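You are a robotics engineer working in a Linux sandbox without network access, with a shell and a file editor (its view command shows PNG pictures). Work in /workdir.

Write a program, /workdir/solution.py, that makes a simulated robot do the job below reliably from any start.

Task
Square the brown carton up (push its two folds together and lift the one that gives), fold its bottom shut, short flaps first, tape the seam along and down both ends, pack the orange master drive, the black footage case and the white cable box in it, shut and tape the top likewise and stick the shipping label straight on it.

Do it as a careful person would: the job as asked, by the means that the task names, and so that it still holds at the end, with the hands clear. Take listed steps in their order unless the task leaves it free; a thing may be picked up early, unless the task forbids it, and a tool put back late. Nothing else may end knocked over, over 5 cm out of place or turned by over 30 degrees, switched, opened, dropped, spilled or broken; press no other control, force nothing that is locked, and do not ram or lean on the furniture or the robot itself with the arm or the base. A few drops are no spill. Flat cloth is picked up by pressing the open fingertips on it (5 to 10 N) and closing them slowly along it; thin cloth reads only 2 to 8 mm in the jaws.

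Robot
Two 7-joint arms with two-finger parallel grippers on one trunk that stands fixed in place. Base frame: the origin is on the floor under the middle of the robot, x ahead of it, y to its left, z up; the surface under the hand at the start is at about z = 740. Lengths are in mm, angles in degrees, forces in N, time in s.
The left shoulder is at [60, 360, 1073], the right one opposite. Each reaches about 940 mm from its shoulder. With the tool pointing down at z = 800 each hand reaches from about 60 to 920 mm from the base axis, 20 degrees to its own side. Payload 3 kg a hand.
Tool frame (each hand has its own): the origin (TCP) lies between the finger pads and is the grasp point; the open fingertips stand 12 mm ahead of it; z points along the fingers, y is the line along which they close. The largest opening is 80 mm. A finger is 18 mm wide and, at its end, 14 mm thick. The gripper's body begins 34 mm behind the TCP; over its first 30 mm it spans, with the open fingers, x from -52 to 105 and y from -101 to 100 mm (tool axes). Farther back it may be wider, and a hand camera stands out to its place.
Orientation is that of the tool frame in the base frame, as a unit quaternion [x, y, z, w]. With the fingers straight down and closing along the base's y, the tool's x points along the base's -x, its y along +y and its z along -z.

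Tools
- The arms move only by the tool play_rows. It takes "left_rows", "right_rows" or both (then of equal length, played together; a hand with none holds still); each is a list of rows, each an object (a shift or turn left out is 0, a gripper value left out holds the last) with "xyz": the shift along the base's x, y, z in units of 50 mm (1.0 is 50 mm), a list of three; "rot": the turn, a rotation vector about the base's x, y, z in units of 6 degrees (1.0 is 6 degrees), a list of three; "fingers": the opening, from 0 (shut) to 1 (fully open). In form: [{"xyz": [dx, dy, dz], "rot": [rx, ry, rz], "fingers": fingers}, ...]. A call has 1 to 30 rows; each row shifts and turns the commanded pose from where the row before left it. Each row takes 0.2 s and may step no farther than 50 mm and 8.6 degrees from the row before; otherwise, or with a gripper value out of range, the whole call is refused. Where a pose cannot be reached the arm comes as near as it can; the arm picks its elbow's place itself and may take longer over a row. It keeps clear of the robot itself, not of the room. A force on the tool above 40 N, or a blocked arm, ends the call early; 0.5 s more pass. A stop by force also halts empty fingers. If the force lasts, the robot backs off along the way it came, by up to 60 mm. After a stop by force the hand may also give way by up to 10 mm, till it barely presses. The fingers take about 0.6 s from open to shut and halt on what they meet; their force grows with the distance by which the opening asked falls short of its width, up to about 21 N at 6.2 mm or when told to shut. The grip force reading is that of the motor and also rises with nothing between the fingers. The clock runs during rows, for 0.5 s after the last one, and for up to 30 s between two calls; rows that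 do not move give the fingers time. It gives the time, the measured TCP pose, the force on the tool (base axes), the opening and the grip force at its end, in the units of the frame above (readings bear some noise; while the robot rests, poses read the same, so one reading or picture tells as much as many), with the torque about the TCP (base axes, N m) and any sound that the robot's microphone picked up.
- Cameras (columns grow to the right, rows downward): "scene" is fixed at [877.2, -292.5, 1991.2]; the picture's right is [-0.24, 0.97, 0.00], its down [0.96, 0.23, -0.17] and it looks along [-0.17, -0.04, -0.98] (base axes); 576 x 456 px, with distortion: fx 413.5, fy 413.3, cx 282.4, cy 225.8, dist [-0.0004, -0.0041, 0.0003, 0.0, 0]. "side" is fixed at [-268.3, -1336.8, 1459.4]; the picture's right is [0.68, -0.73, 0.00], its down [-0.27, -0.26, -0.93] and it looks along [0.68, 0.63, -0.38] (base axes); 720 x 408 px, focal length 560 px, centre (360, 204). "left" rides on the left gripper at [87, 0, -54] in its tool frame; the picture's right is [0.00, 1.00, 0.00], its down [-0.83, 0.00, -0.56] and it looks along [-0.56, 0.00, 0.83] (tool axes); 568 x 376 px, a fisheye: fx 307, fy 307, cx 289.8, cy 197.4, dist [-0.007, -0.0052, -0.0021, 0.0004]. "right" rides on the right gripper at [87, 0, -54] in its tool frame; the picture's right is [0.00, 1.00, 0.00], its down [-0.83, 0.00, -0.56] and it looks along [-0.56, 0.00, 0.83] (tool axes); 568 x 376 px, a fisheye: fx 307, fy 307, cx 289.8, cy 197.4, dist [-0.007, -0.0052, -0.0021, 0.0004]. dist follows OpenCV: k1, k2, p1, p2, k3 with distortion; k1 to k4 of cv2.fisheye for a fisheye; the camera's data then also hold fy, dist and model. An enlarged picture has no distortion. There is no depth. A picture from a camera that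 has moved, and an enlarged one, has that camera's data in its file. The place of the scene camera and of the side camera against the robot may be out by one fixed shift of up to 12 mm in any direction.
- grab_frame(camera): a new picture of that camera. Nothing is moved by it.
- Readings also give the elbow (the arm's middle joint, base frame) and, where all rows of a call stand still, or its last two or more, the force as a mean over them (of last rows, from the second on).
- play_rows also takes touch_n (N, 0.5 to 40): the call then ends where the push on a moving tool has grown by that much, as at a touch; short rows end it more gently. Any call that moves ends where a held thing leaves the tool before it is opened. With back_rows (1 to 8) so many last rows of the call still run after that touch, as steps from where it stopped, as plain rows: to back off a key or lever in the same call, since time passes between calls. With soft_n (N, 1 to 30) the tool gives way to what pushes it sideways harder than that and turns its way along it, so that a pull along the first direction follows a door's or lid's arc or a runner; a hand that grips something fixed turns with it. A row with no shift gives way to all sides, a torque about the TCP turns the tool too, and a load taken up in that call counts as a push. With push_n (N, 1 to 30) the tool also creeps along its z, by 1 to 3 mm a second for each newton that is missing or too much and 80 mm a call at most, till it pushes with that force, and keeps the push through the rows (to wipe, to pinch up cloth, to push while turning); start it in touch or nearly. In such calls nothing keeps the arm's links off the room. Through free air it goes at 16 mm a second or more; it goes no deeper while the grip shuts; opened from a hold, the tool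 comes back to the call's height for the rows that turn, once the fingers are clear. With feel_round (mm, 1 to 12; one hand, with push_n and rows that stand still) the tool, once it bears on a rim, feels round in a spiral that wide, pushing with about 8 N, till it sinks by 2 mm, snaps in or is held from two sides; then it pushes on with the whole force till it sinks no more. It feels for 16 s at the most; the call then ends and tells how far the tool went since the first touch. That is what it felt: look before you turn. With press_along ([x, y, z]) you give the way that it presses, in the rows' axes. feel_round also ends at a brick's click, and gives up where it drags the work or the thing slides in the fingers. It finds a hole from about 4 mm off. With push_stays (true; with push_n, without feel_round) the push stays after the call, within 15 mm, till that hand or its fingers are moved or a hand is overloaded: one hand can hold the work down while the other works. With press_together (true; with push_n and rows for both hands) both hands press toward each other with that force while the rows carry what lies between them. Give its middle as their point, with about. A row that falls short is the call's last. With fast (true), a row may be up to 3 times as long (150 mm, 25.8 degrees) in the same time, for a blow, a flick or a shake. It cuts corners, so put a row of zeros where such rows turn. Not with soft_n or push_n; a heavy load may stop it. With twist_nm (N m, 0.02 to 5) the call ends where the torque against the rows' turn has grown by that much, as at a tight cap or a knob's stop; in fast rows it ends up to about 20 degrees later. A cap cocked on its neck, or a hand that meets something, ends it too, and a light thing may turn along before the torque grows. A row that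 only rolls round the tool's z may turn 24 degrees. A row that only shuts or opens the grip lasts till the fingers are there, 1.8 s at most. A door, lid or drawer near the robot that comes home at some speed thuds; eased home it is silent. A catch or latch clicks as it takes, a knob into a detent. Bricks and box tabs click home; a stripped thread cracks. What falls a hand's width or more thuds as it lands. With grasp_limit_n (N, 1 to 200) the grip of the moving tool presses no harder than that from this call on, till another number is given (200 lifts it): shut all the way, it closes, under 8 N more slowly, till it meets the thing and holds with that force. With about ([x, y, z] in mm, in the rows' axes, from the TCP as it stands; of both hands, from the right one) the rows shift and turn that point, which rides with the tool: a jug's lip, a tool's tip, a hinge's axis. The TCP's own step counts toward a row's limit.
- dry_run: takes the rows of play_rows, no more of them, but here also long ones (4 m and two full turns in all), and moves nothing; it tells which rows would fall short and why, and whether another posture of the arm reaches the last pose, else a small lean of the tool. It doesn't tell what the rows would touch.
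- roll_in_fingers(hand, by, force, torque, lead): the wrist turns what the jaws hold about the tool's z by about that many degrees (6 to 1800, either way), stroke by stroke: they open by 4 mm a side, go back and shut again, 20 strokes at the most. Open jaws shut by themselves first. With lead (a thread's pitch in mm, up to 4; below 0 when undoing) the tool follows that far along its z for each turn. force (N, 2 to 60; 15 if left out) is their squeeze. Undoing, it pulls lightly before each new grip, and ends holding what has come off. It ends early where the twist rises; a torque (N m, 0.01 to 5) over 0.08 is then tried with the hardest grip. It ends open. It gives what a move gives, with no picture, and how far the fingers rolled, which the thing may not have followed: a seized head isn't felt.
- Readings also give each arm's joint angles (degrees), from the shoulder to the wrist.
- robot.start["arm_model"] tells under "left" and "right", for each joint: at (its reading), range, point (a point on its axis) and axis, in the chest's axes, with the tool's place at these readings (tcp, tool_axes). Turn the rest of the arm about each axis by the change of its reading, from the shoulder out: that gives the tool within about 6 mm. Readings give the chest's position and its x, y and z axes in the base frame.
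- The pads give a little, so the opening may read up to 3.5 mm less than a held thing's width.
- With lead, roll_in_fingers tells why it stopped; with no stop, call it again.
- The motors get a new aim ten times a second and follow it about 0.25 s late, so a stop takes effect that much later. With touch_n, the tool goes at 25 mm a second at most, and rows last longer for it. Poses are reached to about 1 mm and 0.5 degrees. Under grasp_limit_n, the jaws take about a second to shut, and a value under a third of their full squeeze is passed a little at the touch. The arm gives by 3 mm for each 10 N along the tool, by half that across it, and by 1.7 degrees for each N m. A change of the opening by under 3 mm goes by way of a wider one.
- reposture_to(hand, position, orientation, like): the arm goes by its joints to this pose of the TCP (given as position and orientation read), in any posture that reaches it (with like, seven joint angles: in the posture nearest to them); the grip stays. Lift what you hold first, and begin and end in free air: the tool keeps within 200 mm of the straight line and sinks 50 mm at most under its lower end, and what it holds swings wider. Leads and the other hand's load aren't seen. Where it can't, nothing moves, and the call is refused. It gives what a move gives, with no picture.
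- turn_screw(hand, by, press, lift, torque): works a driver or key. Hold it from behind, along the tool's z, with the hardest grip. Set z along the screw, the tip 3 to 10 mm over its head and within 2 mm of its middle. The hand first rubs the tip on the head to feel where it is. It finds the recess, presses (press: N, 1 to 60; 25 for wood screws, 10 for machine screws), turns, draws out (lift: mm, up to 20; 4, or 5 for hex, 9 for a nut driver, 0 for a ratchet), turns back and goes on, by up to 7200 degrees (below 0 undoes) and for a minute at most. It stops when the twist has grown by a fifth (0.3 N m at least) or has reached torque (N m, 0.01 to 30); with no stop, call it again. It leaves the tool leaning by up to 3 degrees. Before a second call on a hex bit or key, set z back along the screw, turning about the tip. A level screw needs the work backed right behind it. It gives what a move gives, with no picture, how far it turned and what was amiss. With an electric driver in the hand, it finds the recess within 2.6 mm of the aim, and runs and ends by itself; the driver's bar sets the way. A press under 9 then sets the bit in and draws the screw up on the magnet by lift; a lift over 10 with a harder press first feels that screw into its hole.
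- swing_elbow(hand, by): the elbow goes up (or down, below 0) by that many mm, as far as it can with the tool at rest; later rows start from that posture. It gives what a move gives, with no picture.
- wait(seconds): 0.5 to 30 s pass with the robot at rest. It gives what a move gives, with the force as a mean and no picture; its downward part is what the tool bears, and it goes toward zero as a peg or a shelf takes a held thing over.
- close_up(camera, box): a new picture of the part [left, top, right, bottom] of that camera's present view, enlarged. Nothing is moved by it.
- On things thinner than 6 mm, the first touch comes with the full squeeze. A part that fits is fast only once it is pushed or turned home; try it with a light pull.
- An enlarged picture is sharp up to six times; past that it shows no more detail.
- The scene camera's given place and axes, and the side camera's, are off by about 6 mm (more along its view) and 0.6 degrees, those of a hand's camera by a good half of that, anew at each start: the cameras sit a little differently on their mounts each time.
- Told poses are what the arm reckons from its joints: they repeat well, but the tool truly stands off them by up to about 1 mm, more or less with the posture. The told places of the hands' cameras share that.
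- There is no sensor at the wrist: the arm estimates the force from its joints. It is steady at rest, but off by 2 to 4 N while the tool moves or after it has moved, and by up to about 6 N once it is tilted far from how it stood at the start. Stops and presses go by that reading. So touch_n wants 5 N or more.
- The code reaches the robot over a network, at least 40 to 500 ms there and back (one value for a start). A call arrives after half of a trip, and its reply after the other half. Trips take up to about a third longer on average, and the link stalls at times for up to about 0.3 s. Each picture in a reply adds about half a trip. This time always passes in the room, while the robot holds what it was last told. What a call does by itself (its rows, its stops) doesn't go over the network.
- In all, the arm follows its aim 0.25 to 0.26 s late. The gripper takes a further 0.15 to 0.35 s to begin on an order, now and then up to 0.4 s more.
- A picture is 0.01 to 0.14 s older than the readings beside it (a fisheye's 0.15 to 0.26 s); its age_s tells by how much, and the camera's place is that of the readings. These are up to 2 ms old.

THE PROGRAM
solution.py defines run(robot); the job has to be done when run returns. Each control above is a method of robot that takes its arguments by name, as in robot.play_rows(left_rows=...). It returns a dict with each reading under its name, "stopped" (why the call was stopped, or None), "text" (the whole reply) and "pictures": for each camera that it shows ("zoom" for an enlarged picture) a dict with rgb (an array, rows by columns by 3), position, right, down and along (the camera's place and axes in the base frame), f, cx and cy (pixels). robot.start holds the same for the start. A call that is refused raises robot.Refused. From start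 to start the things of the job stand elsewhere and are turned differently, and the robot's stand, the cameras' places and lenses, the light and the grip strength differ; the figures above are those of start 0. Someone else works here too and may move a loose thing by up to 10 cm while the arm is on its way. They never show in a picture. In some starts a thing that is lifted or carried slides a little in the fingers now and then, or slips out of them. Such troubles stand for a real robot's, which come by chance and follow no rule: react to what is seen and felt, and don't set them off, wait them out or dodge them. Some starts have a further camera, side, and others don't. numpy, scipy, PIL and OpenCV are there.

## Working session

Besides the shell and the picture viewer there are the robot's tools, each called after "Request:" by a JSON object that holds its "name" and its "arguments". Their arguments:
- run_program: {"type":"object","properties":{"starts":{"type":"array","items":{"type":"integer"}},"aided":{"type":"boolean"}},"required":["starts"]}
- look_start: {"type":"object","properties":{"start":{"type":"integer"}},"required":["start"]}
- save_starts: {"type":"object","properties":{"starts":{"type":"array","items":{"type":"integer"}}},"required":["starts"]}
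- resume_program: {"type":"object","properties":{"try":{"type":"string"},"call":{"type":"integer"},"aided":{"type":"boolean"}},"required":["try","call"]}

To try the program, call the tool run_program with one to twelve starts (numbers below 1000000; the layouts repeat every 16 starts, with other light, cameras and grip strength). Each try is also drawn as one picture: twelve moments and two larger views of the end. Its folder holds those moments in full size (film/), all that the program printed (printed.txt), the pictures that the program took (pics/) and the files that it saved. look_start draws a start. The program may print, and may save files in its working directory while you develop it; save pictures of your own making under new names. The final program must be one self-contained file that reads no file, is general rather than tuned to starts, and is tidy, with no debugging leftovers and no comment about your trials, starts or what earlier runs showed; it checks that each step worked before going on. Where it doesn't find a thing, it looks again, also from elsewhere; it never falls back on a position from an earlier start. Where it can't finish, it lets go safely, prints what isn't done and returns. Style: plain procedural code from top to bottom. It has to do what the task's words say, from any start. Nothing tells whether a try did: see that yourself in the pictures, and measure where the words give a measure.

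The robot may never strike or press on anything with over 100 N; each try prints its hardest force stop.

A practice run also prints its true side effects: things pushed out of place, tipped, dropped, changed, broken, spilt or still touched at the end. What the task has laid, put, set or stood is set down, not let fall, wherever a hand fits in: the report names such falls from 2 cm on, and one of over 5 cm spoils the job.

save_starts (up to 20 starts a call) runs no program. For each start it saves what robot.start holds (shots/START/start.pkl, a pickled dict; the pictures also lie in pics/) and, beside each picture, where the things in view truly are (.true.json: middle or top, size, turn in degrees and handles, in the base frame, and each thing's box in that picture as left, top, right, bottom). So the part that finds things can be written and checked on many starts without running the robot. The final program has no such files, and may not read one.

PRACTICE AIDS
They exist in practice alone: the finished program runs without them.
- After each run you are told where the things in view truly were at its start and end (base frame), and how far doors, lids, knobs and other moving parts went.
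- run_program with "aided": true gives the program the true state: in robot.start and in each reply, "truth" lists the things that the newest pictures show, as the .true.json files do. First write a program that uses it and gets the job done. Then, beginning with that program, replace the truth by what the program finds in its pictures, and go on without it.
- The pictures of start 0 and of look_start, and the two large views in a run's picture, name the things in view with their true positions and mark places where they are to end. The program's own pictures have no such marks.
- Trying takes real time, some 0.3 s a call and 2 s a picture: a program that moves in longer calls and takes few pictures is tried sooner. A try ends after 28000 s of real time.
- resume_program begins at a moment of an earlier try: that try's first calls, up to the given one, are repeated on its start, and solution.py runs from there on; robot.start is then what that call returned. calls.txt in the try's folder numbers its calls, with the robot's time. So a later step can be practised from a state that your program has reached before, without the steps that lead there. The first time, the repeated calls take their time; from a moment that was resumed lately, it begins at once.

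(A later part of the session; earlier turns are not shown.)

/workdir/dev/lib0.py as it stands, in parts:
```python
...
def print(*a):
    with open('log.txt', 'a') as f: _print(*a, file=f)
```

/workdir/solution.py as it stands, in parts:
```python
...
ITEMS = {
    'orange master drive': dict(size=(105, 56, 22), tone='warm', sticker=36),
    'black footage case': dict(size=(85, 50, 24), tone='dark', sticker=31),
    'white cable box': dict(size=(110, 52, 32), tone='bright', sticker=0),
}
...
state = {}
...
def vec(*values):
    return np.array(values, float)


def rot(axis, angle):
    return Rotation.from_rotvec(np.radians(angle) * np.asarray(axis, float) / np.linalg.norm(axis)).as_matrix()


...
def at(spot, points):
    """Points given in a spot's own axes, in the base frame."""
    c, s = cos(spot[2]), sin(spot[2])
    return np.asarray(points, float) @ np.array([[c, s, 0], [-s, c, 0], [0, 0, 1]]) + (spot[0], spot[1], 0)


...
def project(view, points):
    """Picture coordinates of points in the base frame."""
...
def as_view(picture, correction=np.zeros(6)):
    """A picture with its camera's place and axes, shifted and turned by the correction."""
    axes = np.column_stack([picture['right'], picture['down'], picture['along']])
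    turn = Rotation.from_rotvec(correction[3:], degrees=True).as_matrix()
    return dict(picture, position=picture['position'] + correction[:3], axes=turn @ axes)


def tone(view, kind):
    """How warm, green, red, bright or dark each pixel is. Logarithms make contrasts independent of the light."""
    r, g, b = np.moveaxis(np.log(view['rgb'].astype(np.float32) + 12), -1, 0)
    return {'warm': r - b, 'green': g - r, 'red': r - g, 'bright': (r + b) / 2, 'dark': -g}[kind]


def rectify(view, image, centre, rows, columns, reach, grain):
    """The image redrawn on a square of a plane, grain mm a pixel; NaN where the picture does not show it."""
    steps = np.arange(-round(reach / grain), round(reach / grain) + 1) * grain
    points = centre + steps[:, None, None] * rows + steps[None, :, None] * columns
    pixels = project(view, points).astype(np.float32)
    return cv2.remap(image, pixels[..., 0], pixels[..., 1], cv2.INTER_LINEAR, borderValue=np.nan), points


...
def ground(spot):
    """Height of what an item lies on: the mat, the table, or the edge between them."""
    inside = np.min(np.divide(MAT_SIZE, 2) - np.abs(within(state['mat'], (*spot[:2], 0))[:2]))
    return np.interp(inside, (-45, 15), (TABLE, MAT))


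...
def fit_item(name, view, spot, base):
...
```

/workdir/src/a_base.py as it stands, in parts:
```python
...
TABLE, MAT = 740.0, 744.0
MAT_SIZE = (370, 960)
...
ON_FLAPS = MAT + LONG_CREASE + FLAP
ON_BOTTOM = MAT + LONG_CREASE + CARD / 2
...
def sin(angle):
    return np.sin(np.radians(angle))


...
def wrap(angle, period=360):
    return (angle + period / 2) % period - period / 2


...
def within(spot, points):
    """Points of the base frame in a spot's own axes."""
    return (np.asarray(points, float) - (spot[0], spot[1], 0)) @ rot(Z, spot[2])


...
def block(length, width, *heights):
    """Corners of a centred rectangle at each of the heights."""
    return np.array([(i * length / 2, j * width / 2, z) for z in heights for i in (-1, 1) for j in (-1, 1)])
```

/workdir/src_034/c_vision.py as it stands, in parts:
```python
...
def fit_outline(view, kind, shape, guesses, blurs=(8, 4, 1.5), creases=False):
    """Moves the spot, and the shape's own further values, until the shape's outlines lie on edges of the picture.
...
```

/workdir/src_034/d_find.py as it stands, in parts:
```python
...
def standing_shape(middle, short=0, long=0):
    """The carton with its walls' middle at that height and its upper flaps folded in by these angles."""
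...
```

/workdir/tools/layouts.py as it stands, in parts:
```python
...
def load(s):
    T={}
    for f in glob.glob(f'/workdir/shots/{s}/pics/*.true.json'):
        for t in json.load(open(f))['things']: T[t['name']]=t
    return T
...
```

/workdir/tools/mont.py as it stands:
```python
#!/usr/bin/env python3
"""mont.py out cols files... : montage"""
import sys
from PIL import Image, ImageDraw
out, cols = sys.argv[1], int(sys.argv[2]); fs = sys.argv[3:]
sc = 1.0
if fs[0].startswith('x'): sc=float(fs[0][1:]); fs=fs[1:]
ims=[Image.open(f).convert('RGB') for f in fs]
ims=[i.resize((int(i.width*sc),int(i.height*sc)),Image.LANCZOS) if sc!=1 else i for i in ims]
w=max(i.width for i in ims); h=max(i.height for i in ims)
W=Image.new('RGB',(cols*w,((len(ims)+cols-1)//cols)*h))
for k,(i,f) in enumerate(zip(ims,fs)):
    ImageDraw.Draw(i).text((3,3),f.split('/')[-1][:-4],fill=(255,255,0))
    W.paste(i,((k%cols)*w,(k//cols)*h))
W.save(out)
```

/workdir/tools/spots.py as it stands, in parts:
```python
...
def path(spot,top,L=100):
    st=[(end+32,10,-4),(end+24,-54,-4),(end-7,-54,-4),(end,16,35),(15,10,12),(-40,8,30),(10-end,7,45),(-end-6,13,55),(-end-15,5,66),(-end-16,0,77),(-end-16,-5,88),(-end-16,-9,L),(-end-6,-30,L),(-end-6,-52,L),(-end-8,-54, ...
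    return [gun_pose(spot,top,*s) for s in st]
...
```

View /tmp/m.png

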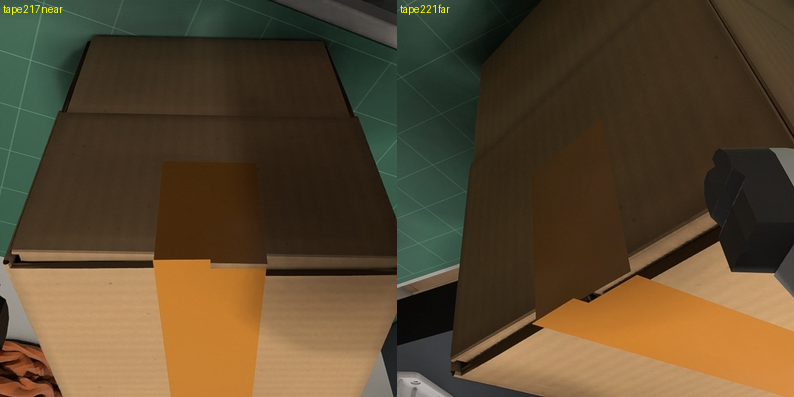

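```bash
cd /workdir; sed -n '/== 11/,$p' runs/034_start5/log.txt | cut -c1-220; sed -n '/== 7/,$p' runs/034_start4/log.txt | cut -c1-200; ls runs/034_start4/fit2*.jpg runs/034_start10/fit2[3-9]*.jpg runs/034_start5/fit3*.jpg | tr '\n' ' '; python3 tools/mont.py /tmp/m.png 2 x0.8 runs/039_start1/fit143.jpg runs/039_start1/fit157.jpg $(ls runs/034_start4/fit2*.jpg | tail -2)
```

```text
== 11 stick the label on [call 307] t=740.1 real=1419
[311] carton 596.7,-238.6,12.3,-0.3 c0.30 yaw -168.0 or:-3,-14,758/1 bl:-3,-13,781/1 wh:-2,-13,809/1 
[317] under |l 590,91,825 F-2,2,-0 o24 q16,28,11,123,-122,26,49 bb90 bt90 lb90 lt90 rb90 rt90 
[320] pinched |l 592,91,842 d3,-0,6 e1.3 F2,3,11 bb90 bt90 lb90 lt90 rb90 rt90 
   label {'centre': [640.0, 90.0, 832.0], 'yaw': -90.0, 'tilt': 0, 'foot_top_z': [819.0, 845.0]} in carton [112.5 311.8 832. ] -12.3
[323] peeled |l 462,91,947 F-2,2,-2 q23,-3,18,151,-117,38,57 bb90 bt90 ft90 lt90 rb90 rt90 rw90 
in hand [55.  -3.6 -4.7] 0.35919416029707224
   label {'centre': [501.0, 90.0, 913.0], 'yaw': -90.0, 'tilt': 43, 'foot_top_z': [877.0, 950.0]} in carton [-23.3 341.5 913. ] -12.3
[330] laid |l 531,-210,875 d3,0,3 F1,5,3 q37,49,29,84,-73,65,22 bb90 bt90 fb90 ft90 lt90 rb90 rt90 rw90 
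   label {'centre': [577.0, -198.0, 865.0], 'yaw': -74.0, 'tilt': 3, 'foot_top_z': [849.0, 881.0]} in carton [-10.5  43.9 865. ] 3.7
[333] tacked |l 529,-210,874 d0,0,2 e1.1 F-2,6,2 |r 619,-217,871 d3,-3,11 e3.9 F4,-3,26 bb90 bt90 ft90 lb90 lt90 rt90 rw90 
   label {'centre': [575.0, -200.0, 863.0], 'yaw': -76.0, 'tilt': 1, 'foot_top_z': [848.0, 878.0]} in carton [-12.9  42.3 863. ] 1.7
[336] released |l 509,-215,893 F-2,2,-1 o9 |r 617,-216,864 d1,-2,4 F3,-1,11 bb90 bt90 fb90 ft90 lb90 lt90 rt90 rw90 
   label {'centre': [566.0, -196.0, 849.0], 'yaw': -75.0, 'tilt': 0, 'foot_top_z': [848.0, 849.0]} in carton [-20.9  48.2 849. ] 2.7
[342] dab |r 616,-191,862 d-1,-1,3 F-3,-1,10 o30 bb90 bt90 fb90 ft90 lb90 lt90 rt90 
[344] dab |r 601,-193,862 d-1,0,4 F-3,-0,10 o30 bb90 bt90 fb90 ft90 lb90 lt90 rt90 
[346] dab |r 587,-197,862 d-1,-0,3 F-2,-1,10 o30 bb90 bt90 fb90 ft90 lb90 lt90 rt90 
[348] dab |r 572,-200,862 d-0,0,3 F-3,-2,10 o30 bb90 bt90 fb90 ft90 lt90 rb90 rt90 rw90 
[350] dab |r 558,-203,862 d-0,0,3 F-3,-1,10 o30 bb90 bt90 fb90 ft90 lt90 rb90 rt90 rw90 
[352] dab |r 544,-206,862 d-0,0,3 F-2,-1,11 o30 bb90 bt90 fb90 ft90 lt90 rb90 rt90 rw90 
[354] dab |r 529,-208,862 d0,1,4 F-3,-2,11 o30 bb90 bt90 fb90 ft90 lt90 rb90 rt90 rw90 
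   label {'centre': [565.0, -193.0, 849.0], 'yaw': -75.0, 'tilt': 0, 'foot_top_z': [848.0, 849.0]} in carton [-21.2  51.3 849. ] 2.7
== 7 pack the black footage case [call 218] t=564.7 real=1026
[221] carton 620.2,-116.0,31.8,-2.4 c0.31 yaw -148.0 or:-0,-12,759/0 
item black footage case [566.7 119.9  48. ] 0.36
item white cable box [643.8 314.1  84. ] 0.49
hand sees [ -0.1  12.8 -10.6] 0.45
CRASH Unfinished('the black footage case was moved meanwhile') require:106 < check_item:961 < carry_item:974 < pack_item:1079 < pack_case:1090 < run:1207
[227] then |l 560,116,847 F2,2,2 o68 q-4,25,30,126,-33,34,-84 |r 150,-740,1120 F1,-1,2 o50 q-74,-30,-2,141,-1,69,-1 bb90 fb90 lb90 rb90 
runs/034_start4/fit203.jpg runs/034_start4/fit205.jpg runs/034_start4/fit206.jpg runs/034_start4/fit207.jpg runs/034_start4/fit209.jpg runs/034_start4/fit221.jpg runs/034_start4/fit223.jpg runs/034_start4/fit224.jpg runs/034_start4/fit227.jpg runs/034_start5/fit311.jpg runs/034_start5/fit313.jpg runs/034_start5/fit324.jpg ls: cannot access 'runs/034_start10/fit2[3-9]*.jpg': No such file or directory
```

View /tmp/m.png

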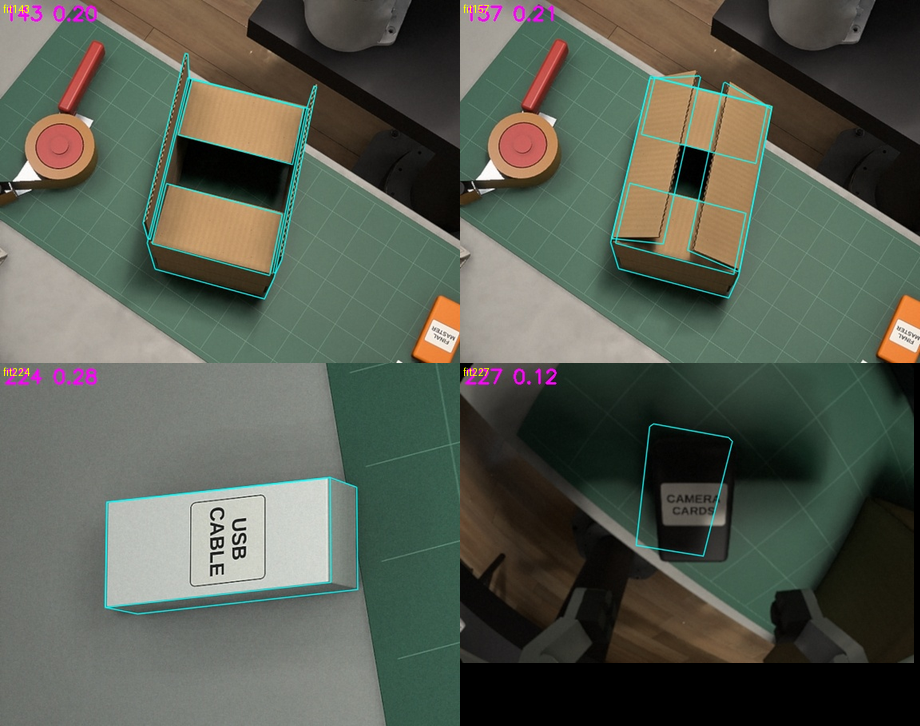

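```bash
cd /workdir && sed -n '/== 6/,$p' runs/034_start10/log.txt | cut -c1-170; grep -h "hand sees" runs/034_*/log.txt | tr '\n' ';'; cat tools/refit.py; for s in 4 5 10; do ls runs/034_start$s/pics | grep -E "left.png" | tr '\n' ' '; echo; done; cat runs/034_start4/pics/$(ls runs/034_start4/pics | grep left.json | tail -1) | head -c 600
```

```text
== 6 pack the orange master drive [call 174] t=416.2 real=775
[178] carton 594.4,-175.1,19.4,0.3 c0.28 yaw -161.0 
item orange master drive [648.9 308.9  12. ] 0.89
item black footage case [525.1 126.3 -24. ] 0.33
item white cable box [448.7 301.5  66. ] 0.67
spot orange master drive [647.5 308.   12.6] [660.  329.7  12.6] -3 30
drag orange master drive [647.5 308.   12.6] [660.  329.7  12.6] -30 0
hand sees [ 3.2 -3.9 -0.2] 1.18
[187] dragged |l 660,328,778 d-0,-1,3 F-1,-2,7  
[191] carton 594.5,-175.1,19.3,0.3 c0.28 yaw -161.0 
item orange master drive [662.8 330.3  12. ] 0.88
item black footage case [525.1 126.3 -24. ] 0.32
item white cable box [448.7 301.5  66. ] 0.66
[198] pinched |r 623,-257,914 F0,-2,-2 o3 fb90 lb90 rb90 rw89 
[199] slid |r 622,-235,914 F1,-1,-1 o3 fb90 lb90 rb90 rw89 
[204] carton 575.7,-162.3,32.4,0.2 c0.31 yaw -148.0 
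item orange master drive [662.6 332.1   6. ] 0.87
item black footage case [525.1 126.3 -24. ] 0.33
item white cable box [448.7 301.5  66. ] 0.68
hand sees [4.9 0.2 0.3] 1.09
[212] item |l 668,332,763 F1,-0,-1 o57  
[213] over |l 591,-184,981 F2,1,-3 o56 q22,55,43,59,-35,79,2 fb90 lb90 rw89 
[214] low |l 588,-180,778 F0,-2,-3 o56 q26,72,37,56,-39,69,2 bb90 fb90 lb90 rb90 rw89 
[215] down |l 588,-180,769 d0,1,3 F-0,-0,-1 o56 bb90 fb90 lb90 rb90 rw89 
[218] released |l 588,-180,798 F2,0,-2 o68 bb90 fb90 lb90 rb90 rw89 
== 7 pack the black footage case [call 219] t=506.9 real=943
[222] carton 575.8,-162.3,32.4,0.2 c0.31 yaw -148.0 or:0,-13,759/-0 
item black footage case [525.1 126.3 -24. ] 0.33
item white cable box [448.7 301.5  66. ] 0.67
hand sees [ 2.8  5.  10.2] 0.39
CRASH Unfinished('the black footage case was moved meanwhile') require:106 < check_item:961 < carry_item:974 < pack_item:1079 < pack_case:1090 < run:1207
[227] then |l 531,121,846 F3,-1,-2 o68 q-15,27,41,126,-26,42,21 |r 150,-740,1120 F2,-2,-1 o50 q-77,-30,0,141,0,69,-2 bb90 fb90 lb90 rb90 
hand sees [-1.3  2.2  0.6] 1.14;hand sees [ 3.2 -3.9 -0.2] 1.18;hand sees [4.9 0.2 0.3] 1.09;hand sees [ 2.8  5.  10.2] 0.39;hand sees [-1.6  1.6 -1. ] 1.36;hand sees [-2.7  2.   1.3] 1.33;hand sees [-3.5  1.7 -0.2] 1.45;hand sees [ -0.1  12.8 -10.6] 0.45;hand sees [ 4.5 -6.2  0.4] 1.17;hand sees [ 2.9 -1.2  0.5] 0.41;hand sees [ 2.9 -0.3  0.2] 0.63;hand sees [ 1.7 -0.5  0.7] 0.88;import sys,os; os.chdir('/tmp/mock')
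exec(open('/workdir/solution.py').read())
def truth(T):
    c=[]
    if 'brown carton' not in T: return None
    b=T['brown carton']; yaw=b['yaw']
    for n,off in (('brown carton',(0,85)),('brown carton back wall',(0,-88.6)),):
        if n in T: c.append(at((*T[n]['centre'][:2],yaw),(0,86.8*(1 if n=='brown carton' else -1),0))[:2])
    P=[np.array(T[n]['centre'][:2]) for n in ('brown carton','brown carton back wall') if n in T]
    Q=[np.array(T[n]['centre'][:2]) for n in ('brown carton left wall','brown carton right wall') if n in T]
    return P,Q
for run,n,sh in [('032',64,(ON_FLAPS,)),('032',76,(ON_FLAPS,88)),('032',85,(ON_FLAPS,88)),('032',99,(ON_FLAPS,90,55)),('032',132,(ON_FLAPS,90,90)),('033',150,(ON_BOTTOM,)),('033',163,(ON_BOTTOM,)),('033',223,(ON_BOTTOM,)),('033',235,(ON_BOTTOM,88)),('033',244,(ON_BOTTOM,88)),('033',258,(ON_BOTTOM,90,55))]:
    view,fit,T,mat=pickle.load(open(f'/workdir/runs/{run}_start2/carton{n:03d}.pkl','rb'))
    g=fit.copy(); g[3]=0; g[:3]+=(6,-7,2); D['n']=n; t0=time.time()
    f,c=fit_outline(view,'warm',standing_shape(*sh),g,(12,5,1.5))
    print(n,fit,f,round(c,2),round(time.time()-t0,1),[(k[13:15],within(f,T[k]['centre'])[:2]) for k in T if k=='brown carton' or k.endswith('wall')])
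000_left.png 201_left.png 215_left.png 224_left.png 248_left.png 257_left.png 267_left.png 
000_left.png 215_left.png 224_left.png 233_left.png 242_left.png 250_left.png 259_left.png 
000_left.png 219_left.png 246_left.png 255_left.png 264_left.png 
{"position": [616.8, 172.1, 910.0], "right": [0.7006, -0.7135, 0.0001], "down": [-0.6295, -0.618, 0.471], "along": [-0.3361, -0.3302, -0.8821], "f": 307.0, "cx": 289.8, "cy": 197.4, "fy": 307.0, "dist": [-0.007, -0.0052, -0.0021, 0.0004], "model": "fisheye", "age_s": 0.185}
```

```bash
cd /workdir && cat > tools/pics.py <<'E'
"""loads a run's pictures as views of the solution"""
import json,glob,os,pickle,sys
os.makedirs('/tmp/mock',exist_ok=True); os.chdir('/tmp/mock')
exec(open('/workdir/solution.py').read())
def load_state(run,n=None):
    f=sorted(glob.glob(f'/workdir/runs/{run}/state*.pkl'),key=os.path.getmtime)[-1] if n is None else f'/workdir/runs/{run}/state{n}.pkl'
    state.update(pickle.load(open(f,'rb'))[0])
def pic(run,n):
    f=glob.glob(f'/workdir/runs/{run}/pics/{n:03d}_*.png')[0]; c=json.load(open(f[:-4]+'.json')); c['position']=np.array(c['position']); c['rgb']=cv2.imread(f)[...,::-1]
    return as_view(c,state['correction'] if c['position'][2]>1600 else np.zeros(6))
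def names(run): return [os.path.basename(f)[:-4] for f in sorted(glob.glob(f'/workdir/runs/{run}/pics/*.png'))]
E
cat > /tmp/t.py <<'E'
exec(open('/workdir/tools/pics.py').read())
O,B,W=ITEMS
rows=[]
for run,n,name,guess in (('034_start10',219,O,(648,308,12)),('034_start10',246,O,(662,332,6)),('034_start10',264,B,(525,126,-24)),('034_start4',267,B,(567,120,48)),('034_start5',233,B,None),('034_start5',250,W,None),('034_start5',215,O,None)):
    load_state(run,6)
    if guess is None: guess=state['items'][name]
    zs=[int(x[:3]) for x in names(run) if 'zoom' in x and n-9<int(x[:3])<n]
    z=min((pic(run,k) for k in zs),key=lambda v:np.linalg.norm(project(v,at(guess,750*Z))-vec(*v['rgb'].shape[1::-1])/2))
    spot=fit_item(name,z,vec(*guess),ground(guess))[0]; L,Wd,H=ITEMS[name]['size']
    ims=[rectify(v,cv2.GaussianBlur(tone(v,'bright'),(0,0),1.5),at(spot,(ground(spot)+H)*Z),rot(Z,spot[2])@X,rot(Z,spot[2])@Y,80,1)[0] for v in (z,pic(run,n))]
    ims=[np.nan_to_num(i,nan=np.nanmean(i)) for i in ims]
    hp=[cv2.GaussianBlur(i,(0,0),1)-cv2.GaussianBlur(i,(0,0),4) for i in ims]
    m=cv2.matchTemplate(hp[1],hp[0][80-25:80+26,80-22:80+23],cv2.TM_CCOEFF_NORMED); _,best,_,(c,r)=cv2.minMaxLoc(m)
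    print(run,n,name[:6],spot,round(best,2),r-55,c-58)
    rows.append(np.vstack([np.clip(np.exp(i)*1.5,0,255) for i in ims]))
cv2.imwrite('/tmp/m.png',np.hstack(rows))
E
python3 /tmp/t.py; grep -o "black footage case middle[^;]*" -r runs/034_start10/*.txt; python3 - <<'E'
import json
d=json.load(open('/workdir/shots/10/pics/000_scene.true.json')); print([t for t in (d if isinstance(d,list) else d['things']) if 'black' in t['name']])
E
```

```text
034_start10 219 orange [647.5 308.   12.6] 0.95 2 -3
034_start10 246 orange [658.7 330.2  11.9] 0.89 5 -1
034_start10 264 black  [523.7 125.5 -23.3] 0.96 2 0
034_start4 267 black  [567.5 122.   44.4] 0.88 2 0
034_start5 233 black  [446.8 136.1  -3.3] 0.93 3 -1
034_start5 250 white  [433.2 240.    3.4] 0.9 3 0
034_start5 215 orange [578.1 265.9 -40.3] 0.9 6 -2
[{'name': 'black footage case', 'centre': [522.0, 105.0, 756.0], 'size': [50.0, 85.0, 24.0], 'yaw': -113.0, 'tilt': 0, 'foot_top_z': [744.0, 768.0], 'box': [319, 308, 346, 329]}][ WARN:0@1.621] global loadsave.cpp:1063 imwrite_ Unsupported depth image for selected encoder is fallbacked to CV_8U.
```

View /tmp/m.png

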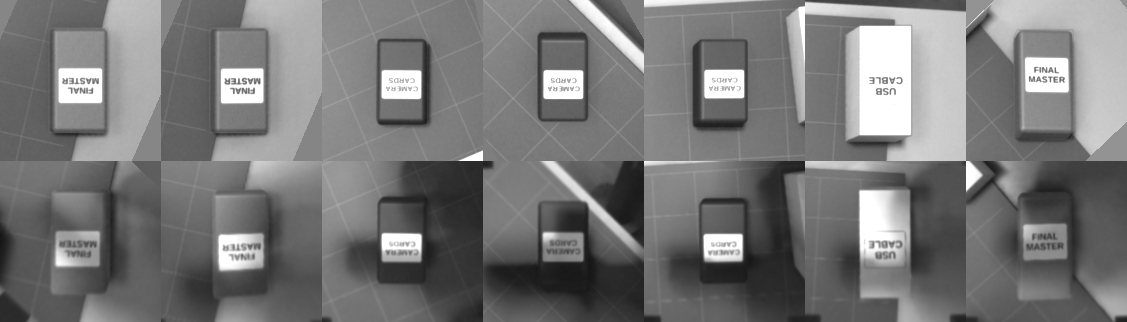

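```bash
cd /workdir; grep -E "^spot|^drag" runs/034_start10/log.txt | head -3; python3 tools/mont.py /tmp/m.png 3 x0.6 $(ls runs/034_start5/pics/*.png | tail -8) runs/034_start5/fit324.jpg
```

```text
spot orange master drive [647.5 308.   12.6] [660.  329.7  12.6] -3 30
drag orange master drive [647.5 308.   12.6] [660.  329.7  12.6] -30 0
```

View /tmp/m.png

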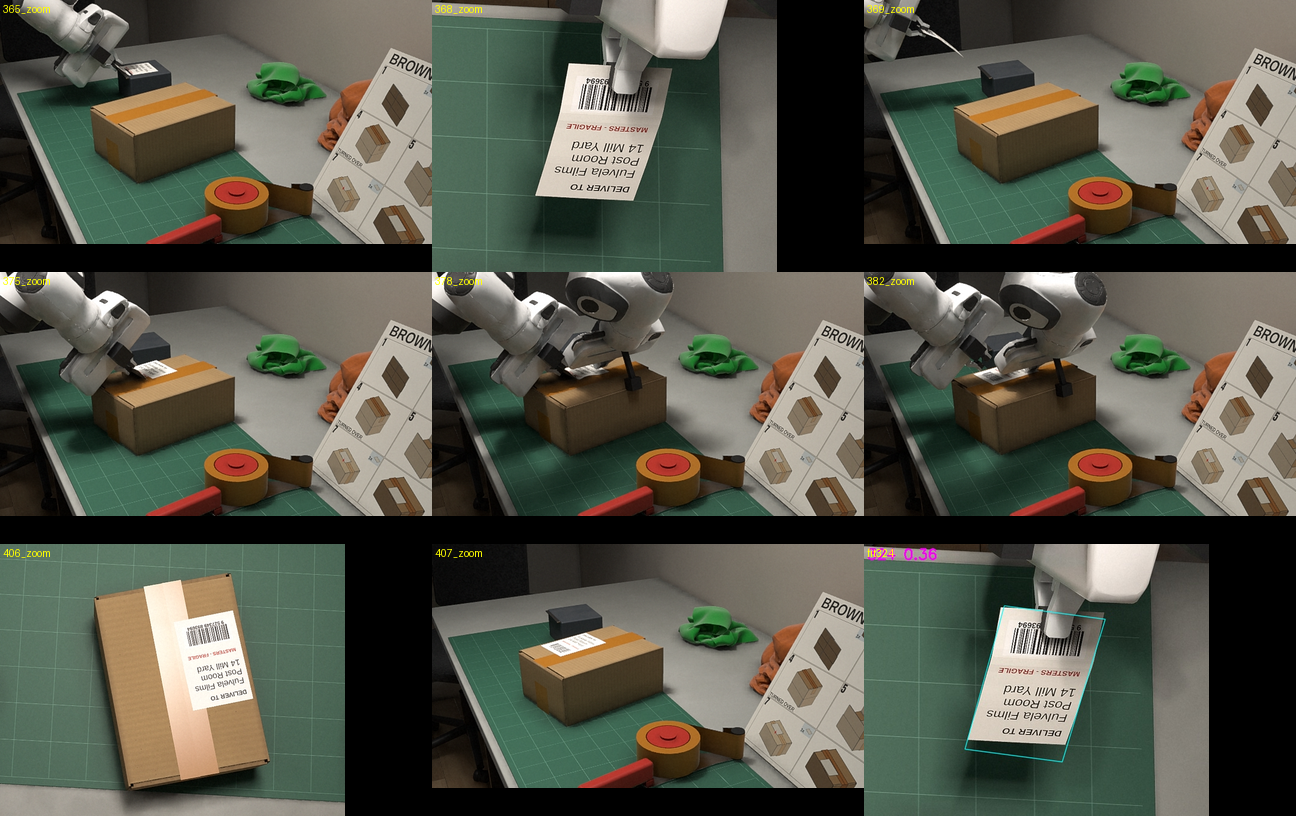

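```bash
cd /workdir && sed -n '1,/== 3/p' runs/034_start10/log.txt | cut -c1-150; grep -h "item black" runs/029_start10/log.txt; python3 tools/mock.py "range(16)" "[3,4,5,9,10,11]" 2>&1 | grep -v work | head -40
```

```text
== 0 look round [call 0] t=0.0 real=0
== 1 square the carton up [call 20] t=30.0 real=36
item orange master drive [648.9 308.9  12. ] 0.89
item black footage case [523.2 107.4 -24. ] 0.31
item white cable box [448.7 301.5  66. ] 0.67
flat [ 573.2 -157.1  -90.4] [76.1  0.4]
bared 0 [21.1 19. ]
[34] dragged |l 563,-74,768 d2,0,2 F4,-2,2 o19 |r 562,-289,771 d1,0,2 F1,-1,6 o20  
item orange master drive [648.9 308.9  12. ] 0.89
item black footage case [523.2 107.4 -24. ] 0.32
item white cable box [448.7 301.5  66. ] 0.67
flat [ 563.4 -180.1  -90.5] [75.7  0.4]
bared 0 [21.2 19.5]
[51] touched 1.0,-0.9 |l 540,42,757 F2,1,0 |r 535,-384,761 F0,-0,2 o20  
[52] pushed |l 542,35,758 d2,7,-1 F2,16,-1 |r 538,-376,764 d1,-7,0 F0,-17,-2 o23  
[54] 55 |l 540,37,762 d0,3,-1 F-0,7,-2 |r 538,-306,898 d0,-2,2 F-1,-6,3 o21 rw56 
[57] 88 |l 540,-51,786 d0,-1,8 e2.6 F-3,-0,13 |r 537,-302,932 d-1,-3,6 F-2,-2,15 o19 rw97 
[62] 130 |l 499,25,978 F2,-1,-1 |r 536,-185,887 d-2,-1,-0 F1,-1,0 o20 rw132 
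== 2 stand the carton bottom up [call 65] t=128.8 real=212
[69] carton 564.5,-184.5,-90.8,70.1 c0.25 yaw -91.0 
[73] beside |l 567,-65,860 F4,0,-1 q34,33,-2,118,129,52,-24 |r 561,-362,861 F1,-0,1 q8,30,-29,131,89,87,-25 rw76 
[74] squeezed |l 567,-75,861 d1,4,1 F2,9,2 |r 561,-352,862 d-1,-3,1 F0,-6,4 rw89 
[75] rolled |l 581,-36,885 d1,3,-1 F-2,9,2 q24,33,2,114,102,61,81 |r 667,-299,886 d-0,-5,-0 F5,-10,1 q3,63,-23,62,61,122,81 rw91 
== 3 fold the bottom shut [call 78] t=170.3 real=268
   5 roll:726 left unreachable at 404,-197,940 q -39,-99,99,122,164,34,65
   5 roll:726 left unreachable at 500,-136,960 q 128,74,-81,125,164,44,36
   5 roll:726 left unreachable at 450,-161,960 q -43,-99,97,126,164,43,63
   5 roll:726 left unreachable at 450,-161,960 q -43,-99,97,126,164,43,63
   5 roll:726 left unreachable at 450,-161,960 q -43,-99,97,126,164,43,63
   5 roll:726 left unreachable at 500,-136,960 q 128,74,-81,125,164,44,36
   5 roll:726 left unreachable at 450,-161,960 q -43,-99,97,126,164,43,63
   5 roll:726 left unreachable at 493,-139,960 q -49,-89,97,126,164,46,51
   5 roll:726 left unreachable at 450,-161,960 q -43,-99,97,126,164,43,63
   5 roll:726 left unreachable at 445,-163,960 q -42,-99,97,126,164,42,63
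   5 roll:726 left unreachable at 404,-197,940 q -39,-99,99,122,164,34,65
   5 roll:726 left unreachable at 442,-165,960 q -42,-99,97,126,164,42,63
   5 roll:726 left unreachable at 500,-136,960 q 128,74,-81,125,164,44,36
sim time 605
```

```bash
cd /workdir && grep -h -E "\] (88|55) " runs/034_*/log.txt runs/032_*/log.txt | cut -c1-140; grep -h -E "rolled|beside" runs/034_start5/log.txt | cut -c1-170
```

```text
[36] 55 |l 599,15,762 d0,3,-1 F-1,4,-2 |r 596,-328,898 d-0,-2,1 F-2,-3,2 o22 rw56 
[39] 88 |l 598,-96,779 F1,2,-3 |r 597,-345,932 d1,-1,6 F-3,-1,15 o20 rw96 
[90] 55 |l 444,-69,762 d-0,2,-2 F-2,4,-1 |r 450,-412,899 d0,-2,2 F-0,-4,2 o22  
[93] 88 |l 445,-163,779 F-1,2,-1 |r 451,-416,932 d1,-2,6 F-2,-2,15 o20  
[54] 55 |l 540,37,762 d0,3,-1 F-0,7,-2 |r 538,-306,898 d0,-2,2 F-1,-6,3 o21 rw56 
[57] 88 |l 540,-51,786 d0,-1,8 e2.6 F-3,-0,13 |r 537,-302,932 d-1,-3,6 F-2,-2,15 o19 rw97 
[36] 55 |l 629,-50,762 d-0,2,-1 F-2,5,-3 |r 632,-394,899 d1,-2,2 F-3,-6,5 o21 rw57 
[38] 88 |l 629,-116,786 d-0,-2,7 e2.1 F0,-2,12 |r 632,-365,933 d1,-2,6 F0,-1,13 o20 rw98 
[36] 55 |l 508,-2,762 d0,2,-1 F-1,6,-3 |r 506,-346,898 d0,-2,1 F1,-5,4 o21 rw56 
[39] 88 |l 508,-111,779 F-3,2,-2 |r 506,-362,933 d0,-2,6 F-1,-2,15 o20 rw96 
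[97] 55 |l 495,-118,761 d-0,2,-1 F2,6,-3 |r 498,-460,899 d1,-2,2 F0,-6,2 o20 rw57 
[100] 88 |l 495,-214,779 F0,5,-3 |r 498,-465,932 d1,-2,6 F-3,-3,14 o20 rw96 
[36] 55 |l 557,-55,762 d1,2,-2 F1,7,-1 |r 556,-398,899 d-0,-2,2 F-0,-6,2 o21 rw56 
[39] 88 |l 556,-165,780 d1,-0,2 F1,3,-0 |r 556,-416,932 d1,-2,6 F-4,-0,14 o20 rw96 
[55] beside |l 529,-130,860 F-2,3,2 q37,34,4,115,137,46,-29 |r 528,-427,861 F-1,0,3 q-11,27,-19,131,78,85,-26 rw77 
[57] rolled |l 595,-97,885 d1,2,-1 F-1,10,2 q22,40,8,102,94,58,87 |r 656,-366,886 d1,-5,0 F2,-8,3 q-6,58,-16,68,55,118,80 rw90 
[146] beside |l 570,-124,880 F-2,3,-1 q33,34,8,111,152,38,-36 |r 620,-345,880 F1,-1,3 q-10,34,-8,114,74,85,-16 bb90 fb90 lb90 rb90 rw89 
[148] rolled |l 621,-134,873 d1,3,-0 F-2,8,2 q18,53,15,83,74,63,97 |r 620,-340,873 d0,-3,-0 F1,-6,2 q-5,45,-13,94,59,102,78 bb90 fb90 lb90 rb90 rw89 
[151] beside |l 590,-123,867 F-1,3,-0 q22,40,16,108,137,46,-50 |r 590,-350,868 F1,-0,4 q-12,29,-7,128,90,81,-41 bb90 fb90 lb90 rb90 rw89 
[153] rolled |l 572,-137,833 d-1,3,0 F-3,9,0 q14,48,26,100,96,39,63 |r 619,-337,834 d2,-3,1 F5,-7,1 q-5,49,-11,90,53,100,58 bb90 fb90 lb90 rb90 rw89 
```

```bash
cd /workdir
cat > /tmp/t2.py <<'E'
exec(open('/workdir/tools/pics.py').read())
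from multiprocessing import Pool
dbg_fit=lambda *a:None
def cases():
    for f in sorted(glob.glob('/workdir/runs/03[49]_*/carton*.pkl')):
        view,fit,T,mat=pickle.load(open(f,'rb'))
        if 'brown carton' not in T: continue
        z=T['brown carton']['centre'][2]
        if z<780: continue
        mid,end=(ON_FLAPS,'bottom') if z>850 else (ON_BOTTOM,'top')
        g=lambda ks:max([T[k]['now'] for k in T if any(f'{s} {end} flap' in k for s in ks)] or [-1])
        s,l=g(('left','right')),g(('front','back'))
        if min(s,l)<-.9: continue
        c=[(np.array(T[a]['centre'])+T[b]['centre'])/2 for a,b in (('brown carton', 'brown carton back wall'), ('brown carton left wall', 'brown carton right wall')) if a in T and b in T]
        if c: yield f[14:],view,mat,(mid,90*(s>45),0 if l<20 else 55 if l<75 else 90),vec(*c[0][:2],fit[2]+wrap(T['brown carton']['yaw']-fit[2],180))
_tone=tone
def region(view,corners):
    return cv2.fillConvexPoly(np.zeros(view['rgb'].shape[:2],np.uint8),cv2.convexHull(project(view,corners).astype(np.int32)),1)>0
def tone(view,kind):
    if kind!='card': return _tone(view,kind)
    w,b=_tone(view,'warm'),_tone(view,'bright')
    floor=region(view,at(view['mat'],block(400,1400,TABLE)-398*X))
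    lit=np.percentile(b[region(view,at(view['mat'],block(*MAT_SIZE,MAT)))],60)+0.2
    return w+floor*np.clip(b-lit,-0.6,0)
def one(c):
    f,view,mat,sh,t=c; view['mat']=mat; out=[]
    for kind in ('warm','card'):
        v,k=fit_outline(view,kind,standing_shape(*sh),np.r_[t+(5,-5,2),0],(12,5,1.5)); out.append(np.r_[within(t,(*v[:2],0))[:2],v[2]-t[2],k*100])
    return f,sh,out
with Pool(2) as p: R=p.map(one,list(cases()))
for f,sh,o in R:
    if np.abs(np.array(o)[:,:2]).max()>2.2: print(f,sh[1:],*o)
A=np.array([o for _,_,o in R]); print(len(R),np.sqrt((A**2).mean(0)),A.min(0))
E
time python3 /tmp/t2.py
```

```text
/tmp/t2.py:33: RuntimeWarning: Mean of empty slice.
  A=np.array([o for _,_,o in R]); print(len(R),np.sqrt((A**2).mean(0)),A.min(0))
numpy/_core/_methods.py:144: RuntimeWarning: invalid value encountered in scalar divide
  ret = ret.dtype.type(ret / rcount)
Traceback (most recent call last):
  File "/tmp/t2.py", line 33, in <module>
    A=np.array([o for _,_,o in R]); print(len(R),np.sqrt((A**2).mean(0)),A.min(0))
                                                                         ~~~~~^^^
ValueError: zero-size array to reduction operation minimum which has no identity

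real	0m0.644s
user	0m0.616s
sys	0m0.104s
```

```bash
cd /workdir && python3 - <<'E'
import pickle
for f in ('039_start1/carton157','034_start5/carton245','034_start5/carton311'):
    v,fit,T,m=pickle.load(open(f'runs/{f}.pkl','rb')); print(fit,[(k[13:],T[k].get('centre',T[k].get('top')),T[k].get('now')) for k in T if 'carton' in k])
E
```

```text
[ 464.38093592 -336.98025972   22.19333028    2.86346608] [('', [492.0, -419.0, 880.0], None), ('inside', [459.0, -338.0, 925.0], None)]
[ 594.41182643 -234.91124268  -76.7192248    -0.62756295] [('inside', [593.0, -237.0, 752.0], None), ('', [508.0, -257.0, 796.0], None)]
[ 5.96654320e+02 -2.38611879e+02  1.23236313e+01 -2.90359691e-01] [('inside', [595.0, -240.0, 752.0], None), ('', [614.0, -325.0, 796.0], None)]
```

```bash
cd /workdir && python3 - <<'E'
s=open('/tmp/t2.py').read()
a=s.index("        g=lambda ks"); b=s.index("_tone=tone")
s=s[:a]+'''        n=int(f[-7:-4]); log=open(os.path.dirname(f)+'/log.txt').read(); log=log[:log.index(f'[{n}] carton')]; step=int(log[log.rindex('== ')+3:].split()[0]); log=log[log.rindex('== '):]
        sh={4:(90,55),10:(90,55),5:(90,90),11:(90,90)}.get(step,(90*('bent' in log),0))
        c=T['brown carton inside']; c=c.get('centre',c.get('top'))
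        yield f[14:],view,mat,(mid,*sh),vec(*c[:2],fit[2]+wrap(T['brown carton']['yaw']-fit[2],180))
'''+s[b:]
open('/tmp/t2.py','w').write(s)
E
time python3 /tmp/t2.py
```

```text
034_start0/carton076.pkl (90, 0) [ 2.2 -0.   0.5 26.2] [ 2.2  0.   0.6 27.9]
034_start0/carton085.pkl (90, 0) [ 3.2 -0.3  0.1 22.9] [ 3.2 -0.2 -0.2 27.3]
034_start1/carton139.pkl (90, 0) [ 3.6 -0.5  0.2 27.3] [ 3.6 -0.5  0.2 27.3]
034_start10/carton103.pkl (90, 0) [ 3.7 -0.8  0.1 30.3] [ 3.7 -0.8  0.1 30.3]
034_start4/carton084.pkl (90, 0) [ 3.4 -1.2  0.  30.9] [ 3.8 -1.2  0.1 29.5]
034_start4/carton098.pkl (90, 55) [ 4.4 -0.1  0.1 26.1] [ 5.5 -0.1  0.1 26. ]
034_start4/carton141.pkl (90, 90) [ 4.6 -0.4  0.  26.8] [ 6.8 -0.4  0.1 26.9]
034_start4/carton159.pkl (0, 0) [-3.6 -0.  -0.4 28.1] [ 6.9 -0.2 -0.7 21.9]
034_start4/carton172.pkl (0, 0) [-3.6 -0.  -0.3 28.1] [ 5.2 -0.3 -0.9 23.7]
034_start4/carton190.pkl (0, 0) [-3.7 -0.  -0.4 28.1] [ 7.  -0.2 -0.8 22.2]
034_start4/carton203.pkl (0, 0) [-2.7 -0.7 -0.3 30.6] [-2.8 -0.7 -0.3 30. ]
034_start4/carton221.pkl (0, 0) [-2.6 -0.7 -0.2 30.9] [-2.7 -0.8 -0.1 30.3]
034_start5/carton085.pkl (90, 0) [ 4.5 -0.  -0.2 28.9] [ 4.5 -0.  -0.2 28.9]
034_start5/carton099.pkl (90, 55) [ 3.1 -0.1 -0.8 26.5] [ 3.1 -0.1 -0.8 26.5]
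034_start5/carton142.pkl (90, 90) [ 3.1  1.  -0.6 28.2] [ 3.1  1.  -0.6 28.2]
034_start9/carton146.pkl (90, 0) [ 3.3 -1.1 -0.4 30.4] [ 3.3 -1.  -0.4 30.4]
039_start1/carton134.pkl (90, 0) [ 2.6  1.5 -0.6 29.5] [ 2.6  1.5 -0.6 29.5]
039_start1/carton143.pkl (90, 0) [ 5.4 -1.2 -0.1 20.1] [ 3.8 -1.1 -0.2 26.6]
039_start1/carton157.pkl (90, 55) [ 5.4 -1.1  0.2 21.3] [ 4.2 -1.  -0.1 25. ]
49 [[ 2.5  0.9  0.4 28.9]
 [ 2.8  0.9  0.4 28.9]] [[-3.7 -1.4 -0.8 20.1]
 [-2.8 -1.4 -0.9 21.9]]
real	0m7.030s
user	0m11.707s
sys	0m0.145s
```

```bash
cd /workdir && python3 - <<'E'
s=open('/tmp/t2.py').read()
s=s.replace("c=T['brown carton inside']; c=c.get('centre',c.get('top'))","c=T['brown carton']['centre']; view['fit']=fit")
a=s.index("def one(c)"); b=s.index("with Pool")
s=s[:a]+'''import inspect
src=open('/workdir/src/c_vision.py').read(); src=src[src.index('def outline_contrast'):src.index('def fit_outline')]
V=[src,src.replace('np.sum((inner - outer) * shown','np.sum(np.maximum(inner - outer, 0) * shown'),src.replace('np.sum((inner - outer) * shown','np.sum(np.abs(inner - outer) * shown')]
def one(c):
    f,view,mat,sh,t=c; out=[]
    for code in V:
        exec(code,globals())
        v,k=fit_outline(view,'warm',standing_shape(*sh),np.r_[view['fit'][:3]+(5,-5,2),0],(12,5,1.5)); r=within(v,(*t[:2],0)); y=np.sign(r[1])*87
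        out.append(np.r_[y*sin(v[3])-r[0],y-r[1],v[2]-t[2],k*100])
    return f,sh,out
'''+s[b:].replace('>2.2','>1.6')
open('/tmp/t2.py','w').write(s)
E
time python3 /tmp/t2.py
```

```text
034_start0/carton085.pkl (90, 0) [ 2.1 -0.7  0.1 22.9] [ 1.9 -0.7  0.1 23.1] [ 1.7 -0.7  0.  23.3]
034_start1/carton118.pkl (0, 0) [ 0.7  1.8 -0.4 28.8] [ 0.7  1.8 -0.4 28.8] [ 0.6  1.8 -0.4 28.8]
034_start10/carton117.pkl (90, 55) [-0.2 -1.8  0.1 26.4] [-0.  -1.8  0.1 26.4] [ 0.  -1.7  0.1 26.5]
034_start10/carton160.pkl (90, 90) [-0.6 -1.6  0.  29.5] [-0.6 -1.6  0.  29.5] [-0.6 -1.6  0.  29.5]
034_start5/carton064.pkl (0, 0) [-0.3  1.6  0.9 31.6] [-0.3  1.6  0.9 31.6] [-0.3  1.6  0.9 31.6]
034_start5/carton085.pkl (90, 0) [ 2.4 -0.9 -0.2 28.9] [ 2.4 -0.9 -0.2 28.9] [ 2.4 -0.9 -0.2 28.9]
034_start5/carton099.pkl (90, 55) [ 1.8  0.1 -0.7 26.5] [ 1.7  0.1 -0.7 26.6] [ 1.7  0.1 -0.8 26.6]
034_start5/carton142.pkl (90, 90) [ 1.8  1.1 -0.5 28.2] [ 1.8  1.1 -0.5 28.2] [ 1.8  1.1 -0.5 28.2]
034_start5/carton160.pkl (0, 0) [ 3.2 -0.6  0.1 30. ] [ 3.2 -0.6  0.1 30. ] [ 3.2 -0.6  0.1 30. ]
034_start5/carton173.pkl (0, 0) [ 2.1 -1.  -0.3 30.7] [ 2.  -1.  -0.3 30.7] [ 2.  -1.  -0.3 30.7]
034_start5/carton191.pkl (0, 0) [ 2.2 -0.9 -0.3 30.7] [ 2.2 -0.9 -0.3 30.7] [ 2.2 -0.9 -0.3 30.7]
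034_start5/carton208.pkl (0, 0) [ 2.4 -0.9 -0.3 30.6] [ 2.4 -0.9 -0.3 30.6] [ 2.4 -0.9 -0.3 30.6]
034_start5/carton224.pkl (0, 0) [ 2.2 -0.9 -0.3 30.5] [ 2.2 -0.9 -0.3 30.5] [ 2.2 -0.9 -0.3 30.5]
034_start5/carton233.pkl (0, 0) [-0.5  2.   0.4 31. ] [-0.5  2.   0.4 31. ] [-0.5  2.   0.4 31. ]
034_start5/carton245.pkl (90, 0) [-0.7  2.2  0.3 31. ] [-0.7  2.2  0.3 31. ] [-0.7  2.2  0.3 31. ]
034_start5/carton254.pkl (90, 0) [ 1.8 -0.9 -0.6 29. ] [ 1.9 -0.8 -0.5 29. ] [ 1.8 -0.9 -0.6 29. ]
034_start5/carton268.pkl (90, 55) [ 2.4  0.4 -0.6 27.6] [ 2.5  0.4 -0.6 27.6] [ 2.5  0.4 -0.6 27.6]
034_start5/carton311.pkl (90, 90) [ 1.9  1.1  0.3 29.6] [ 1.9  1.1  0.3 29.6] [ 1.9  1.1  0.3 29.6]
039_start1/carton118.pkl (0, 0) [ 0.1  1.9 -0.5 28.6] [ 0.1  1.9 -0.5 28.6] [ 0.1  1.9 -0.5 28.6]
49 [[ 1.3  1.   0.4 28.9]
 [ 1.3  1.   0.4 29. ]
 [ 1.3  1.   0.4 29. ]] [[-1.4 -1.8 -0.8 20.1]
 [-1.3 -1.8 -0.8 20.6]
 [-1.3 -1.7 -0.8 21.5]]
real	0m11.429s
user	0m19.559s
sys	0m0.179s
```

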